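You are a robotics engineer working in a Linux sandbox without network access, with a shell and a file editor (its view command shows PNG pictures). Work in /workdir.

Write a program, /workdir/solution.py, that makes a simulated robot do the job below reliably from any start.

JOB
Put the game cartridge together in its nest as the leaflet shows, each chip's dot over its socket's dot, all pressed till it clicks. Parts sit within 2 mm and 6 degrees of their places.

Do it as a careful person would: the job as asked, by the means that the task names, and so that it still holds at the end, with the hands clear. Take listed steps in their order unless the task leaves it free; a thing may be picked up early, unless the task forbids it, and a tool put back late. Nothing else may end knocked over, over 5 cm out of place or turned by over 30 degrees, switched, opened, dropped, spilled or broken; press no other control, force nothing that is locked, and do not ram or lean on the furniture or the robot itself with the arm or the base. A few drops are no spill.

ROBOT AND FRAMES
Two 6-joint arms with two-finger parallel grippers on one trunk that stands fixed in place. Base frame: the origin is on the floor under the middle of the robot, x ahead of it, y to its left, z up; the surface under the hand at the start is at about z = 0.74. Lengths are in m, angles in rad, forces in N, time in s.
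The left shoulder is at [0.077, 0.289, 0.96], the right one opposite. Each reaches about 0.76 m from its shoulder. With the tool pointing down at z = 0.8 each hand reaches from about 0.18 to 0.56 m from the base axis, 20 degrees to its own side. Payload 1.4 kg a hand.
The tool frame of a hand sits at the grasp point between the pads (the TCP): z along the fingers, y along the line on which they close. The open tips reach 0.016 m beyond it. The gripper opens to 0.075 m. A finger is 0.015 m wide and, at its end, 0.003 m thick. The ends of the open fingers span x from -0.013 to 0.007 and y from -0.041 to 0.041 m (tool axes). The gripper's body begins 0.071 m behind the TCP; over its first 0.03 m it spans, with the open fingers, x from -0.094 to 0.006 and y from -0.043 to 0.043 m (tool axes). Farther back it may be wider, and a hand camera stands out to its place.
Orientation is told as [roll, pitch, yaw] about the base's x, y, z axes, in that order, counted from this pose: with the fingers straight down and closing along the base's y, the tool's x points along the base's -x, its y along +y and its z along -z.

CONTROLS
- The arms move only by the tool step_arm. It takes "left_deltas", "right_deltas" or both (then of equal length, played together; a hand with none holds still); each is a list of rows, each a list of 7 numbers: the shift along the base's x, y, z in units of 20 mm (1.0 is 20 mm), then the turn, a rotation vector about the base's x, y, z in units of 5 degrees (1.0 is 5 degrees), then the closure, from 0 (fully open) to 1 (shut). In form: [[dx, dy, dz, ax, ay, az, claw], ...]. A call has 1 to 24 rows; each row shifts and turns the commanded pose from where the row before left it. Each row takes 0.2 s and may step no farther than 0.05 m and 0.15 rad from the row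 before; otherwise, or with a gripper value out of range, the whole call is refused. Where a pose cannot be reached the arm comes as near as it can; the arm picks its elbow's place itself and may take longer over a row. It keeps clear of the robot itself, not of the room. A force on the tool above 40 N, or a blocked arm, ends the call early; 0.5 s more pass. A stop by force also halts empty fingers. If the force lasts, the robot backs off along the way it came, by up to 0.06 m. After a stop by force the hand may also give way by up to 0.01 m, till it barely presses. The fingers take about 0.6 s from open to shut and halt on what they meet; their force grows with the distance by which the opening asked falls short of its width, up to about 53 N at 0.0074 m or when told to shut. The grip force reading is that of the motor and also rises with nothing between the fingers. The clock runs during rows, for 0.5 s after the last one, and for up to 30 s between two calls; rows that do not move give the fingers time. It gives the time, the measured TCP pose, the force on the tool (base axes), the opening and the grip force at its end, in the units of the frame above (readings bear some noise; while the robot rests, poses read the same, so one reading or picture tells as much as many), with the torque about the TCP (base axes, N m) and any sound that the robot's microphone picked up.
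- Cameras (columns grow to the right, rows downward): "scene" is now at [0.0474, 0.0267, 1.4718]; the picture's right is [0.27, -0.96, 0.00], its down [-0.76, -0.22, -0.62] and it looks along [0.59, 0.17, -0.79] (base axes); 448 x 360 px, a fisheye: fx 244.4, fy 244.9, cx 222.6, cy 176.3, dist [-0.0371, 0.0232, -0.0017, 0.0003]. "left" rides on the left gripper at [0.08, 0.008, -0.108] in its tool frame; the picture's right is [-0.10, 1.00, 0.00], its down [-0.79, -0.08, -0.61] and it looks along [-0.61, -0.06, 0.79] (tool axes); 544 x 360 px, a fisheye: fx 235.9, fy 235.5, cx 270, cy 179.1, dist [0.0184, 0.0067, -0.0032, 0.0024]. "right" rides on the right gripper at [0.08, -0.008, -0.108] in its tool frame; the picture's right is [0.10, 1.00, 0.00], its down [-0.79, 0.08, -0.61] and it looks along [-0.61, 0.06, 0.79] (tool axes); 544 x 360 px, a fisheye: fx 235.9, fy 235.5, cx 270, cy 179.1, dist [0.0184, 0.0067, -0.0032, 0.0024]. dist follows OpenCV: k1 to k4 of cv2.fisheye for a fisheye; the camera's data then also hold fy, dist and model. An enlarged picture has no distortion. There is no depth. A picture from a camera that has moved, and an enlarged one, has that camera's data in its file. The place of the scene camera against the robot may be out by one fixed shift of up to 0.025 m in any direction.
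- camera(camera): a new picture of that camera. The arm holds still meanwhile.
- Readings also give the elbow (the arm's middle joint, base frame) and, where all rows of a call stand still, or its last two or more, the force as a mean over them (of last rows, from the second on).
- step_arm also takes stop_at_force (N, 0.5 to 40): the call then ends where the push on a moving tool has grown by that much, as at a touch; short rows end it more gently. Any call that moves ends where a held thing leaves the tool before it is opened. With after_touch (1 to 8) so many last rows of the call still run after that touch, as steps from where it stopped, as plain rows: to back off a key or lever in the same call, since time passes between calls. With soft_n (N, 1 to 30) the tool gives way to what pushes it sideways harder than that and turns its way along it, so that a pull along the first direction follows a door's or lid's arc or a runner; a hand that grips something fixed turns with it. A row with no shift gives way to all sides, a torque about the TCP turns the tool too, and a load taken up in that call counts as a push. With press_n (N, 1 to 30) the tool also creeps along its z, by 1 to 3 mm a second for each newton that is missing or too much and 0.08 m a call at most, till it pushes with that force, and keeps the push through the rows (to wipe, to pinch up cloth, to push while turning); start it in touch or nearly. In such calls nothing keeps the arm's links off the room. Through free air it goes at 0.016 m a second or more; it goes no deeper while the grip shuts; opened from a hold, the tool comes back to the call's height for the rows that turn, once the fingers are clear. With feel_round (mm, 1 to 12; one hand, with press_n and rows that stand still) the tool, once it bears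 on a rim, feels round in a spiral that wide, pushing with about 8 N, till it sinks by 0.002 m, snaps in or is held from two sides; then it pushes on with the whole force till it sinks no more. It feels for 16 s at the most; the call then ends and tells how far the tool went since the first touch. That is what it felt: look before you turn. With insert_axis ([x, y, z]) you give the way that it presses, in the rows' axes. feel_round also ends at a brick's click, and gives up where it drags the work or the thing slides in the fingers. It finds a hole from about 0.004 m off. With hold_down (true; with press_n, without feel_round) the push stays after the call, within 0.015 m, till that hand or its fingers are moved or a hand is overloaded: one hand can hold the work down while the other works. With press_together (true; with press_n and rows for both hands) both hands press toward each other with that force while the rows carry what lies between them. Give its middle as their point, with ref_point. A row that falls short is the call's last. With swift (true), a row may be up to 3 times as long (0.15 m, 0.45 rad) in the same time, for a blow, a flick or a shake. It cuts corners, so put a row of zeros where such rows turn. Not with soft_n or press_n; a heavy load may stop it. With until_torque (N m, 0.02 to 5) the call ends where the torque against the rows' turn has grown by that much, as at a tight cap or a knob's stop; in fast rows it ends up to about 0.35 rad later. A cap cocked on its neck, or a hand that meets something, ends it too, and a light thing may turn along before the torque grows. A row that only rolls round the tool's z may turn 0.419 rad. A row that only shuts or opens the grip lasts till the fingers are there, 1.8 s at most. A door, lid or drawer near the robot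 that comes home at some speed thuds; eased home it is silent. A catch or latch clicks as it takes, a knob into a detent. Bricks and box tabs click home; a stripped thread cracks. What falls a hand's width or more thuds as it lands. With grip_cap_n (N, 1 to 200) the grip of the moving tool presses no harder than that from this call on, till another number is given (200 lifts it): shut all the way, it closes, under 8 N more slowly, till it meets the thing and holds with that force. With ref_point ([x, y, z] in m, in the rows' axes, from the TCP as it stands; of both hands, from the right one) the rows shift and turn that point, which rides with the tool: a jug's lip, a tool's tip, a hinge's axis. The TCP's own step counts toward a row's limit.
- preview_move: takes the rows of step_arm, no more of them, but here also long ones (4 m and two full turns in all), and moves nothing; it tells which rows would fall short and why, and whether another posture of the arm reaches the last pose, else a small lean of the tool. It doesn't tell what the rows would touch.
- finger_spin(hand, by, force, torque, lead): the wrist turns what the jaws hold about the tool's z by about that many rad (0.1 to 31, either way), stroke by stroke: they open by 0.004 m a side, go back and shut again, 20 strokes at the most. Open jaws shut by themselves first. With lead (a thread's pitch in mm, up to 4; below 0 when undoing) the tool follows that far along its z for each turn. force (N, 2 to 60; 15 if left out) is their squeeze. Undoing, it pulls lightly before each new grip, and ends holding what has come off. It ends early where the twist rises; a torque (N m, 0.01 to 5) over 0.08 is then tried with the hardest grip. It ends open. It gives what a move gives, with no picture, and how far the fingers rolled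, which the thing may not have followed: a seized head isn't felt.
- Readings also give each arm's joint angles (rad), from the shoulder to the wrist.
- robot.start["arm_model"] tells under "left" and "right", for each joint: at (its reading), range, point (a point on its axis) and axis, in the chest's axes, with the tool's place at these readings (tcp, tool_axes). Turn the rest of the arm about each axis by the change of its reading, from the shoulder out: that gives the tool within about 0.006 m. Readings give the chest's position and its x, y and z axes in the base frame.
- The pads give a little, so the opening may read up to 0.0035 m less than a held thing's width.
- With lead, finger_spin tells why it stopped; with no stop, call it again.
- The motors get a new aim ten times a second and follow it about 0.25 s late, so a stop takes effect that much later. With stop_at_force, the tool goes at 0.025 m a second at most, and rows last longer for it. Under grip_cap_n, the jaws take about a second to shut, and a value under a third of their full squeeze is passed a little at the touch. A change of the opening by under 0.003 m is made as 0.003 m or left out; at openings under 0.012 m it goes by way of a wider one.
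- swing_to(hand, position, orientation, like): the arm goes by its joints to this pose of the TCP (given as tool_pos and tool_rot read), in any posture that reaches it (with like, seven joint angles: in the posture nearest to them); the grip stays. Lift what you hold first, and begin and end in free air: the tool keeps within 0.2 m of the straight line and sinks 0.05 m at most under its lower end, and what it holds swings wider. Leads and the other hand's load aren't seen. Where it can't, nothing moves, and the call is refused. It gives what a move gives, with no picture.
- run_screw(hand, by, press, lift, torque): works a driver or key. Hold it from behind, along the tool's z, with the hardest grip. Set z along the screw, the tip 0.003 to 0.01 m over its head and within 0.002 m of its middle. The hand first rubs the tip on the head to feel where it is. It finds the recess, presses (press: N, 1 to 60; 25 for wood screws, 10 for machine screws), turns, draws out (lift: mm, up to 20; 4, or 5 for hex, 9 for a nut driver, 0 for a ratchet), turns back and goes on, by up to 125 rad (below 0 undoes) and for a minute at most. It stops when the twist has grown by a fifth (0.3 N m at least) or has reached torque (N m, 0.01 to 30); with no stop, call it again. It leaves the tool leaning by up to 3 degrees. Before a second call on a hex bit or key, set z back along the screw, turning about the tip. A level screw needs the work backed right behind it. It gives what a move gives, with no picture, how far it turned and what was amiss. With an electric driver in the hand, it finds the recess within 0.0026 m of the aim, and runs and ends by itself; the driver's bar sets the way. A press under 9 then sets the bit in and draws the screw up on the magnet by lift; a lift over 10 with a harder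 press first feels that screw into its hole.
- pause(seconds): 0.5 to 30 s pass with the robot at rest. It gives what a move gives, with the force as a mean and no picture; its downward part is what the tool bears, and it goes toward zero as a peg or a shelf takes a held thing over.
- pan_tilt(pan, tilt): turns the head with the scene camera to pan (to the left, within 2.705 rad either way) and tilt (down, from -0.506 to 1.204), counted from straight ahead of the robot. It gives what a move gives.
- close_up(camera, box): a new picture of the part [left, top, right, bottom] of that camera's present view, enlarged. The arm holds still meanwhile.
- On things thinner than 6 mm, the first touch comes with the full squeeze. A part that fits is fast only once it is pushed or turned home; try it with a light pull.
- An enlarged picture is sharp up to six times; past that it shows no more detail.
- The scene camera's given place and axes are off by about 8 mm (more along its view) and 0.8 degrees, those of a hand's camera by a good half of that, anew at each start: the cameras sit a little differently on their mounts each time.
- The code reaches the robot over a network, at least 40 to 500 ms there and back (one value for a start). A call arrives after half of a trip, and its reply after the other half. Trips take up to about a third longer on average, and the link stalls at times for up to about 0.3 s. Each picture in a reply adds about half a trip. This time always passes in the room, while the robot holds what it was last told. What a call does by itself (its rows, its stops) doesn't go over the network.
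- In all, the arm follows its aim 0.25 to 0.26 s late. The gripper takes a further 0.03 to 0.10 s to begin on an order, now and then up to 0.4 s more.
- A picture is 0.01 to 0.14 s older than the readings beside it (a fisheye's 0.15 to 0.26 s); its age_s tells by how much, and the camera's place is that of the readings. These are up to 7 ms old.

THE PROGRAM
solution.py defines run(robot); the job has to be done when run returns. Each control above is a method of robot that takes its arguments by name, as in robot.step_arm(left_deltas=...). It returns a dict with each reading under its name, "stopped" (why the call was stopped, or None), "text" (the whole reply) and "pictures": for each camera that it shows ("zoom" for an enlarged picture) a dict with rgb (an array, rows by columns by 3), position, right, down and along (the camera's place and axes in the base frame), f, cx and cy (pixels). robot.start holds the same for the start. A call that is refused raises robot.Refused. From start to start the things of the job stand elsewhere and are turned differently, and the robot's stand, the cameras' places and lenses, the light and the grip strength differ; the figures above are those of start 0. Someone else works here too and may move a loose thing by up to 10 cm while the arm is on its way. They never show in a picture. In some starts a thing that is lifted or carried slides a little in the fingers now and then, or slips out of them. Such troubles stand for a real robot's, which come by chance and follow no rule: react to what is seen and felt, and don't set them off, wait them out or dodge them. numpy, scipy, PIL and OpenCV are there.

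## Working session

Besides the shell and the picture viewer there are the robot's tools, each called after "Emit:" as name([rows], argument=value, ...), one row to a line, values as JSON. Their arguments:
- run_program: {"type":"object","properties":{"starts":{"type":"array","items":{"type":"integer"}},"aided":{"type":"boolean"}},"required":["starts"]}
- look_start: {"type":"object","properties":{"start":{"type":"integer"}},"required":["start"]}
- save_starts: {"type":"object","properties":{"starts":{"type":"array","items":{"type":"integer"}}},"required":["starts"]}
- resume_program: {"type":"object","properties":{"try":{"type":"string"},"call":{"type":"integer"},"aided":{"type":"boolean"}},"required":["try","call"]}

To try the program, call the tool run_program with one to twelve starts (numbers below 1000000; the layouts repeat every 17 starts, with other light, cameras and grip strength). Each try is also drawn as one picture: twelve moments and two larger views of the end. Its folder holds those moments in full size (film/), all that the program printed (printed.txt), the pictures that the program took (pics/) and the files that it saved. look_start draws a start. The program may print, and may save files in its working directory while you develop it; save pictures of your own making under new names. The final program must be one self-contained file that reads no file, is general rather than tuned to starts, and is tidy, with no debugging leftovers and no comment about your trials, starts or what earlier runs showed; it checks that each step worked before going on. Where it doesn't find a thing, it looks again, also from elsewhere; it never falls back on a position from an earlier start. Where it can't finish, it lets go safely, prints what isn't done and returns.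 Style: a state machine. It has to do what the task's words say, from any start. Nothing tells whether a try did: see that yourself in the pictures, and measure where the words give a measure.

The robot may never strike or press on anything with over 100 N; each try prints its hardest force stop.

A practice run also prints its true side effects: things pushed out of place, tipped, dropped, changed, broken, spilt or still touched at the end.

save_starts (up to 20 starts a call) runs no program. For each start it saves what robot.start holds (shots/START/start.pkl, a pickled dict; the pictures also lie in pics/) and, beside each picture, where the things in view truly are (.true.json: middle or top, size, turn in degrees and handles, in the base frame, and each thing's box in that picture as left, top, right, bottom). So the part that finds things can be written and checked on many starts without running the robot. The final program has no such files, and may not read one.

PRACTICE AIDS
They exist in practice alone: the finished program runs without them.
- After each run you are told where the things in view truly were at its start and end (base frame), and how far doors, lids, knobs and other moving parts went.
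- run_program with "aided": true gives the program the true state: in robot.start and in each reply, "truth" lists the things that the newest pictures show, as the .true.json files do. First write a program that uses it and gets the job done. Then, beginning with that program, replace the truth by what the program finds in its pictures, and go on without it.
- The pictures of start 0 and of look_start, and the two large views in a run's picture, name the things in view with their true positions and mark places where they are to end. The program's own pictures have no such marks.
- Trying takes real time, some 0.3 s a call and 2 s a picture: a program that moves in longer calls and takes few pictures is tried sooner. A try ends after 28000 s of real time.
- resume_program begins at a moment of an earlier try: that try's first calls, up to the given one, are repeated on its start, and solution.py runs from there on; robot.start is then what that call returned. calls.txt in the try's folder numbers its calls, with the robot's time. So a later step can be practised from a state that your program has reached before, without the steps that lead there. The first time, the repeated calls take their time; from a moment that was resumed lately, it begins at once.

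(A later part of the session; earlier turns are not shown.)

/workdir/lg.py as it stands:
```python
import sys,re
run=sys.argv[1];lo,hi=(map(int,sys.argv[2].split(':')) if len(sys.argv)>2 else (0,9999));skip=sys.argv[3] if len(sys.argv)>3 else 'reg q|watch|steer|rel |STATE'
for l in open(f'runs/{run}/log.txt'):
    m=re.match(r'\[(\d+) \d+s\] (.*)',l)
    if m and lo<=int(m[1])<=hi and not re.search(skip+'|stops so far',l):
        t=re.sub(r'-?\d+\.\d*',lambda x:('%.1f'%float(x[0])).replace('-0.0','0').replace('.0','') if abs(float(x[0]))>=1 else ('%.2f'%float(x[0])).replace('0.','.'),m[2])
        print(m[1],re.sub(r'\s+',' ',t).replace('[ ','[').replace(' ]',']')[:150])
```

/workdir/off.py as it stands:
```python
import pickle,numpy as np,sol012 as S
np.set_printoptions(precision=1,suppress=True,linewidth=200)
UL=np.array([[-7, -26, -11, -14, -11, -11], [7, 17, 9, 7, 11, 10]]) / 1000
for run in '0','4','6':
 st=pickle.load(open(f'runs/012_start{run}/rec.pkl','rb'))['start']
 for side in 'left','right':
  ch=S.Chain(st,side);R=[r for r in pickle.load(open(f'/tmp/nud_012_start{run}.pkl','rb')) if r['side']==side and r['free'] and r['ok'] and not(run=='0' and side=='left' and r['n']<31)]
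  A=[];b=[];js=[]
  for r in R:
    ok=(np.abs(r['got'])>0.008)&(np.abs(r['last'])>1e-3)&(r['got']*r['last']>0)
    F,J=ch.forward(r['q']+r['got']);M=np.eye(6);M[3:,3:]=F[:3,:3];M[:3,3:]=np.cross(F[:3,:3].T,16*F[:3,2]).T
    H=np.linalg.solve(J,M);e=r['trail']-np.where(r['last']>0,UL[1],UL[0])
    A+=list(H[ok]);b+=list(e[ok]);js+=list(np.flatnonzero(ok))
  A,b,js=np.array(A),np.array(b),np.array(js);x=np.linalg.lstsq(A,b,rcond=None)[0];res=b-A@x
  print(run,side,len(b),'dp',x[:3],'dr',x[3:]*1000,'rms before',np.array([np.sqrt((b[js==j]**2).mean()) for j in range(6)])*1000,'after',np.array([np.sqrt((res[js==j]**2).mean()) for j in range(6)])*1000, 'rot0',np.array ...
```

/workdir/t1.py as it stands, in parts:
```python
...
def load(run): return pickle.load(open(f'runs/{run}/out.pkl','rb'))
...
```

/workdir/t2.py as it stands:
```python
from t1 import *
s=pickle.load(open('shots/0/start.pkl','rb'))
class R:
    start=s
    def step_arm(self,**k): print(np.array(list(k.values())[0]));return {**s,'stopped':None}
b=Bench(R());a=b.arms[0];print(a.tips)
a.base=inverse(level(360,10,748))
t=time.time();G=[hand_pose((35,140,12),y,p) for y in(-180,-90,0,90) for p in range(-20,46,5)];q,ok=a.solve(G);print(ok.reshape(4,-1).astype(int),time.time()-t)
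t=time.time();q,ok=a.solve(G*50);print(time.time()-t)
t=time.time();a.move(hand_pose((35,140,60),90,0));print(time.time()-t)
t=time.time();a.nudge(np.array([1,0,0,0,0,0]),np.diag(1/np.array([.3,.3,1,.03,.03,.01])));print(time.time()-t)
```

Emit:
resume_program(try="013_start8", call=14)

```text
start 8: the program ran to its end; ended at 142 s after 111 calls; force stops 0; side effects: cart tray is still touched; picture: runs/018_start8/film.png
truly, at the start (base frame, m): cartridge board middle [0.495, 0.25, 0.763], turned 90.0 degrees; game chip middle [0.51, -0.015, 0.762], turned -90.0 degrees; save chip middle [0.44, -0.015, 0.762], turned 90.0 degrees; lock chip middle [0.37, -0.015, 0.762], turned 0.0 degrees; coin cell middle [0.475, -0.08, 0.759], turned -90.0 degrees; tin shield middle [0.405, -0.08, 0.759], turned -90.0 degrees; cartridge front shell middle [0.394, 0.279, 0.754], turned -153.0 degrees; teal job tray middle [0.425, 0.11, 0.767], turned -90.0 degrees; cartridge back shell middle [0.46, 0.11, 0.76], turned -90.0 degrees; white parts box inner wall middle [0.372, -0.6, 0.741], turned to 0.0 degrees (shut 90.0, open 0.0); white parts box wall top middle [0.372, -0.625, 0.741], turned to -0.0 degrees (shut 90.0, open 0.0); white parts box right front ear middle [0.263, -0.649, 0.741], turned to -0.0 degrees (shut 90.0, open 0.0); white parts box front wall middle [0.372, -0.651, 0.741], turned to -0.0 degrees (shut 90.0, open 0.0); white parts box left front ear middle [0.481, -0.649, 0.741], turned to -0.0 degrees (shut 90.0, open 0.0); leaflet middle [0.68, 0.11, 0.873], turned -90.0 degrees; white parts box right side middle [0.263, -0.75, 0.741], turned to 0.0 degrees (shut 90.0, open 0.0)
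truly, at the end (base frame, m): cartridge board middle [0.495, 0.25, 0.762], turned 90.0 degrees; game chip middle [0.51, -0.015, 0.761], turned -90.0 degrees; save chip middle [0.44, -0.015, 0.761], turned 90.0 degrees; lock chip middle [0.37, -0.015, 0.761], turned 0.0 degrees; coin cell middle [0.475, -0.08, 0.757], turned -90.0 degrees; tin shield middle [0.405, -0.08, 0.758], turned -90.0 degrees; cartridge front shell middle [0.394, 0.279, 0.754], turned -153.0 degrees; teal job tray middle [0.425, 0.11, 0.767], turned -90.0 degrees; cartridge back shell middle [0.46, 0.11, 0.759], turned -90.0 degrees; leaflet middle [0.68, 0.11, 0.873], turned -90.0 degrees; white parts box inner wall middle [0.372, -0.6, 0.741], turned to 0.0 degrees (shut 90.0, open 0.0); white parts box wall top middle [0.372, -0.625, 0.741], turned to -0.0 degrees (shut 90.0, open 0.0); white parts box right front ear middle [0.263, -0.649, 0.741], turned to -0.0 degrees (shut 90.0, open 0.0); white parts box front wall middle [0.372, -0.651, 0.741], turned to -0.0 degrees (shut 90.0, open 0.0); white parts box left front ear middle [0.481, -0.649, 0.741], turned to -0.0 degrees (shut 90.0, open 0.0); white parts box right side middle [0.263, -0.75, 0.741], turned to 0.0 degrees (shut 90.0, open 0.0)
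truly, parts that move: white parts box inner wall turns from 90 (shut) to 0 (open) degrees: 0 at the start, 0 to 0 on the way, 0 at the end; white parts box wall top turns from 90 (shut) to 0 (open) degrees: -0 at the start, -0 to -0 on the way, -0 at the end; white parts box right front ear turns from 90 (shut) to 0 (open) degrees: -0 at the start, -0 to -0 on the way, -0 at the end; white parts box front wall turns from 90 (shut) to 0 (open) degrees: -0 at the start, -0 to -0 on the way, -0 at the end; white parts box left front ear turns from 90 (shut) to 0 (open) degrees: -0 at the start, -0 to -0 on the way, -0 at the end; white parts box right side turns from 90 (shut) to 0 (open) degrees: 0 at the start, 0 to 0 on the way, 0 at the end
0 -20 True pitch -21.7 roll -0.1 z 4.33 model 3.86 [-3.5, 2.5, 3.0]
0 -10 True pitch -10.9 roll 0.1 z 3.30 model 2.63 [-3.9, 2.6, 4.8]
0 0 True pitch -0.8 roll 0.2 z 2.09 model 1.40 [-2.0, 0.8, 3.8]
0 10 True pitch 9.2 roll 0.0 z 2.97 model 2.26 [-1.5, 1.2, 3.0]
0 20 True pitch 19.1 roll 0.4 z 4.19 model 3.25 [-3.6, 1.0, 6.3]
0 30 True pitch 29.2 roll 0.7 z 5.71 model 4.15 [-2.7, 1.3, 6.7]
0 40 True pitch 39.2 roll 0.3 z 5.88 model 4.92 [-1.5, 0.6, 4.2]
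19 -20 True pitch -20.6 roll 0.2 z 4.23 model 3.74 [-0.3, 0.8, 3.7]
19 -10 True pitch -10.6 roll 0.0 z 3.28 model 2.59 [-1.2, 0.5, 2.7]
19 0 True pitch -0.6 roll 0.0 z 2.07 model 1.37 [-1.3, -0.4, 3.1]
19 10 True pitch 9.5 roll 0.1 z 3.14 model 2.30 [-2.1, 1.7, 5.2]
19 20 True pitch 19.3 roll 0.5 z 4.23 model 3.26 [-2.6, 1.6, 5.8]
19 30 True pitch 28.8 roll -0.0 z 5.55 model 4.11 [-3.4, 2.5, 6.6]
19 40 True pitch 39.4 roll 0.3 z 6.22 model 4.93 [-2.5, 2.0, 7.7]
```

```bash
cd /workdir && cat > an10.py <<'E'
import re,sys,collections
D=collections.defaultdict(list)
for run in sys.argv[1:]:
    name=None;seq=[]
    for l in open(f'runs/{run}/log.txt'):
        m=re.match(r'\[(\d+) \d+s\] (.*)',l)
        if not m: continue
        t=m[2]
        if t.startswith('STATE insert'): name=t[13:];seq=[]
        if t.startswith('route'): p=round(float(t.split()[4]));w=round(float(t.split()[2]))
        v=[float(x) for x in re.findall(r'-?\d+\.\d*',t[t.find('['):t.find(']')])] if '[' in t else []
        if t.startswith('landed'): seq.append('%.1f(%.1f)'%(v[2],(v[0]**2+v[1]**2)**.5))
        if t.startswith('rest') and seq: D[name].append(f'{run[1:3]}.{run[9:]} w{w}p{p}: '+' '.join(seq)+' -> %.1f(%.1f)'%(v[2],(v[0]**2+v[1]**2)**.5));seq=[]
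for k,v in D.items(): print(k);print('  '+'\n  '.join(v))
E
python3 an10.py 012_start{0,4,6} 013_start{1,2,3,5,7,8,9}
```

```text
board
  12.0 w51p0: 3.0(0.3) -> 0.1(0.2)
  12.4 w51p0: 3.5(0.4) -> 0.4(0.3)
  12.6 w51p0: 3.3(0.4) -> 0.3(0.4)
  13.1 w51p0: 3.3(0.3) -> 0.4(0.3)
  13.2 w51p0: 3.1(0.5) -> 0.1(0.0)
  13.3 w51p15: 2.7(0.3) -> 0.2(0.3)
  13.5 w51p20: 2.3(0.5) -> 0.0(0.4)
  13.7 w51p0: 3.5(0.4) -> 0.3(0.1)
  13.8 w51p0: 4.1(1.0) 3.9(0.4) -> 0.4(0.3)
  13.9 w51p0: 3.8(0.6) -> 0.1(0.3)
game chip
  12.0 w40p0: 1.6(0.3) -> 1.6(0.2)
  12.4 w40p10: 1.5(0.2) -> 1.6(0.2)
  12.6 w16p10: 0.8(0.6) -> 0.6(0.5)
  13.1 w40p0: 0.8(0.3) -> 1.8(0.4)
  13.2 w40p15: 5.1(2.1) 2.3(0.5) -> 1.4(0.3)
  13.3 w16p5: 1.8(0.5) -> 0.9(0.4)
  13.5 w40p30: 2.6(0.2) 3.3(0.6) 2.7(0.3) 3.9(0.1) -> 1.4(0.1)
  13.7 w40p0: 1.7(0.4) -> 2.0(0.3)
  13.8 w40p20: 3.5(1.2) 3.2(1.4) 3.2(1.6) 3.0(1.5) -> 1.3(0.3)
  13.9 w39p26: 2.9(0.3) 2.8(0.4) 3.3(0.2) 3.0(0.3) -> 2.5(0.4)
  13.9 w16p0: 2.1(0.3) -> 1.4(0.3)
save chip
  12.0 w16p-10: 1.7(0.7) -> 1.1(0.3)
  12.4 w16p0: 1.7(2.2) 2.0(0.3) -> 1.4(0.1)
  12.6 w16p0: 2.4(0.4) -> 2.0(0.3)
  13.1 w16p-10: 1.6(0.1) -> 2.0(0.3)
  13.2 w16p10: 1.6(0.5) -> 1.4(0.4)
  13.3 w16p0: 0.7(0.7) -> 1.6(0.4)
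  13.5 w16p15: 1.2(0.1) -> 1.5(0.3)
  13.7 w30p-20: 2.0(0.5) -> 2.2(0.5)
  13.8 w16p0: 1.3(0.4) -> 1.6(0.3)
  13.9 w16p0: -0.4(1.5) 5.2(1.1) 0.8(0.7) -> 1.4(0.3)
lock chip
  12.0 w20p0: 0.5(0.3) -> 0.9(0.3)
  12.4 w20p-10: 2.1(0.3) -> 1.5(0.1)
  12.6 w20p0: 0.9(0.7) -> 1.6(0.4)
  13.1 w20p0: 1.5(0.3) -> 1.4(0.3)
  13.2 w20p10: 0.2(0.9) -> 1.4(0.2)
  13.3 w20p-15: -0.1(0.8) -> 2.2(0.2)
  13.5 w20p25: 0.7(0.6) -> 1.1(0.4)
  13.7 w20p0: 1.6(0.7) -> 1.4(0.3)
  13.8 w20p0: 3.1(0.6) 3.0(0.4) 3.1(0.3) 3.2(0.5) -> 3.7(1.6)
  13.8 w20p0: 0.9(0.4) -> 1.1(0.4)
  13.9 w20p5: 1.3(0.5) -> 0.9(0.2)
coin cell
  12.0 w18p-1: 2.1(0.6) -> 2.1(0.5)
  12.4 w20p0: 1.8(0.8) -> 1.4(0.3)
  12.6 w20p0: 1.6(0.8) -> 1.5(0.6)
  13.1 w20p0: 2.6(0.5) -> 1.4(0.7)
  13.2 w20p0: 3.0(0.7) -> 1.1(0.3)
  13.3 w20p0: 2.4(0.8) -> 0.7(0.4)
  13.7 w20p0: 3.2(0.1) -> 1.2(0.1)
  13.8 w20p20: 2.1(0.6) -> 1.2(0.3)
tin shield
  12.0 w18p0: 0.2(0.4) -> 0.9(0.3)
  12.4 w18p0: 1.1(0.1) -> 1.1(0.1)
  12.6 w18p0: -0.1(1.7) -0.1(1.2) -> -0.7(0.1)
  13.1 w18p0: 0.5(0.4) -> 1.3(0.2)
  13.2 w18p5: 1.5(0.3) -> 1.2(0.2)
  13.3 w18p0: 1.2(0.6) -> 5.0(9.6)
  13.7 w18p0: 1.4(0.5) -> 1.8(0.4)
  13.8 w18p10: -0.7(0.2) 1.4(1.8) 3.5(0.6) 3.1(0.6) -> 2.3(3.6)
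  13.8 w17p1: 5.1(2.1) 2.5(0.5) -> 1.9(0.2)
front shell
  12.0 w58p0: 2.6(0.4) -> 1.7(0.2)
  12.4 w58p0: 3.0(0.7) -> 2.2(0.4)
  12.6 w58p-15: 4.2(0.5) 3.7(0.7) 3.0(0.2) -> 2.0(0.2)
  13.1 w58p0: 2.2(0.9) -> 1.8(0.3)
  13.2 w57p3: 2.6(0.5) -> 1.8(0.5)
  13.8 w57p-5: 3.5(0.5) 3.2(0.6) -> 2.0(0.3)
```

```bash
cd /workdir && python3 lg.py 013_start7 315:420 'reg q|watch|steer' | head -50; python3 - <<'E'
import pickle,numpy as np
L=pickle.load(open('runs/013_start7/rec.pkl','rb'))['log']
for n,(m,k,r) in enumerate(L,1):
    if m=='step_arm' and (r['stopped'] or 'reach' in r['text']): 
        s='left' if 'left_deltas' in k else 'right';print(n,s,len(k[s+'_deltas']),r[s+'_tool_pos'],r[s+'_tool_rot'],r[s+'_joint angles'],r[s+'_elbow'],np.round(k[s+'_deltas'][0],1))
E
```

```text
322 TEXT heard: snap
322 bore 22 [1.8, 3.6, 20.1]
324 STATE inspect tin shield
325 rest .97 [.03 -.01 .87 .35 -.02 .22] True
325 STATE next_part tin shield
325 STATE locate front shell
328 tilted .27 .31 14.4 [-95.4 3.9 1.5]
328 seek 12 .27 [-94.9 9.6 .00 90.8 .01]
328 seek 55 .99 [-118.6 61.2 -.01 91.1 .03]
328 STATE plan front shell
328 route right 58 -178.9 -.00 True [.00 .00 13.8] 90
328 STATE pick front shell
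331 TROUBLE the arm did not get there
331 STATE locate front shell
332 TROUBLE the arm did not get there
332 STATE locate front shell
333 TROUBLE the arm did not get there
333 STATE locate front shell
334 TROUBLE the arm did not get there
334 STATE locate front shell
340 seek 12 1 [-118.2 60.7 -.05 91.4 .01]
340 STATE plan front shell
340 route right 58 -178.6 -.00 True [.00 .00 13.8] 90
340 STATE pick front shell
344 TROUBLE the arm did not get there
344 STATE locate front shell
345 TROUBLE the arm did not get there
345 STATE locate front shell
346 TROUBLE the arm did not get there
346 STATE locate front shell
347 TROUBLE the arm did not get there
347 STATE locate front shell
352 seek 12 .99 [-118.1 60.5 -.06 91.5 .02]
352 STATE plan front shell
352 route right 58 -178.6 -.00 True [.00 .00 13.8] 90
352 STATE pick front shell
356 TROUBLE the arm did not get there
356 STATE locate front shell
357 TROUBLE the arm did not get there
357 STATE locate front shell
358 TROUBLE the arm did not get there
358 STATE withdraw front shell
361 STATE report front shell
331 right 5 [0.2355, 0.1286, 0.8147] [-0.061, -0.011, 3.077] [1.265, 0.77, 0.0, 1.426, 0.89, 1.546, -1.812] [0.1211, -0.106, 1.15] [ 0.1 -0.3 -1.3 -0.5 -0.1 -0.2  0.1]
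332 right 12 [0.2357, 0.1293, 0.8152] [-0.068, -0.009, 3.079] [1.265, 0.764, 0.0, 1.435, 0.878, 1.546, -1.812] [0.121, -0.1069, 1.151] [ 0.1 -0.  -0.2 -0.1  0.3 -1.4  0. ]
333 right 20 [0.2356, 0.1294, 0.8152] [-0.068, -0.009, 3.079] [1.265, 0.764, 0.0, 1.435, 0.878, 1.546, -1.812] [0.121, -0.1069, 1.151] [ 0.4 -0.2 -0.3 -0.2  0.  -1.5  0. ]
334 right 24 [0.2356, 0.1294, 0.8153] [-0.07, -0.009, 3.08] [1.265, 0.764, 0.0, 1.435, 0.878, 1.546, -1.813] [0.121, -0.1069, 1.151] [ 0.2 -0.3 -0.3 -0.2  0.3 -1.6  0. ]
344 right 13 [0.254, 0.1133, 0.8167] [-0.061, -0.014, 3.004] [1.216, 0.745, 0.0, 1.461, 0.88, 1.545, -1.785] [0.1291, -0.1131, 1.154] [-0.4  0.9 -0.2 -0.  -0.   1.   0.1]
345 right 11 [0.254, 0.1146, 0.8168] [-0.065, -0.012, 3.012] [1.218, 0.745, 0.0, 1.461, 0.874, 1.545, -1.794] [0.1291, -0.1131, 1.154] [-0.3  0.2 -0.2 -0.1  0.3 -1.2  0. ]
346 right 20 [0.255, 0.1145, 0.8167] [-0.066, -0.012, 3.009] [1.215, 0.745, 0.0, 1.461, 0.873, 1.545, -1.792] [0.1291, -0.1131, 1.154] [ 0.3 -0.2 -0.3 -0.2  0.  -1.5  0. ]
347 right 24 [0.2551, 0.1146, 0.8167] [-0.068, -0.013, 3.009] [1.215, 0.745, 0.0, 1.461, 0.873, 1.545, -1.792] [0.1291, -0.1131, 1.154] [ 0.1 -0.3 -0.3 -0.2  0.3 -1.5  0. ]
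356 right 15 [0.2551, 0.1115, 0.8156] [-0.063, -0.018, 3.002] [1.211, 0.742, 0.0, 1.471, 0.873, 1.541, -1.789] [0.1302, -0.1139, 1.155] [-0.3  0.9 -0.2 -0.  -0.   1.   0.1]
357 right 11 [0.2557, 0.1129, 0.8159] [-0.065, -0.016, 3.005] [1.211, 0.744, 0.0, 1.466, 0.873, 1.541, -1.792] [0.1301, -0.1139, 1.154] [-0.3  0.2 -0.2 -0.1  0.3 -1.2  0. ]
358 right 20 [0.2558, 0.1134, 0.8158] [-0.066, -0.016, 3.004] [1.211, 0.745, 0.0, 1.463, 0.873, 1.541, -1.791] [0.1301, -0.1139, 1.154] [ 0.3 -0.2 -0.3 -0.2  0.  -1.5  0. ]
```

```bash
cd /workdir && wc -l mock.py t1.py t2.py t3.py off.py; cat t3.py; head -c 1500 mock.py; ls shots | head -30
```

```text
   1 mock.py
  24 t1.py
  11 t2.py
  21 t3.py
  15 off.py
  72 total
from t1 import *
import json
for k in (0,1,2,3,4,5,8,9,10,12,14):
    s=pickle.load(open(f'shots/{k}/start.pkl','rb'))
    T={t['name']:t for t in json.load(open(f'shots/{k}/pics/000_scene.true.json'))['things']}
    N={0:(360,10),1:(360,110),2:(460,10),3:(460,-40),4:(510,-90),5:(510,10),8:(460,110),9:(460,60),10:(410,110),12:(360,-40),14:(510,60)}[k]
    class R: start=s
    b=Bench(R());pl=Planner(b)
    for a in b.arms:a.base=inverse(level(*N,748))
    for p,y in zip(b.parts,(180,0,180,180,0,0)): p.pose=level(*p.holder,y)
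    f=T.get('cartridge front shell');b.parts[6].pose=level(f['centre'][0]*1e3-N[0],f['centre'][1]*1e3-N[1],0,f['yaw']+90) if f else level(-110,0,0,40)
    out=f'{k} {N} ';t=time.time()
    for p in b.parts:
        seat=p.seat if p.name in('board','front shell') else b.parts[0].pose@p.seat
        out+=' | '+p.name[:2]
        for _ in range(4):
            try: g,a,e,done=pl.route(p,seat)
            except Trouble as x: out+=' FAIL';p.pose=seat;break
            out+=f" {g.arm.side[0]}{yaw_of(a@g.tips):.0f}>{yaw_of(e@g.tips):.0f}p{np.degrees(np.arcsin(-g.tips[2,0])):.0f}"+('' if done else f'@{e[0,3]:.0f},{e[1,3]:.0f}');p.pose=e
            if done:break
    print(out,round(time.time()-t,1))
"quick offline check of vision parts on recorded pictures"
0
1
10
11
12
13
14
15
16
2
3
4
5
6
7
8
9
```

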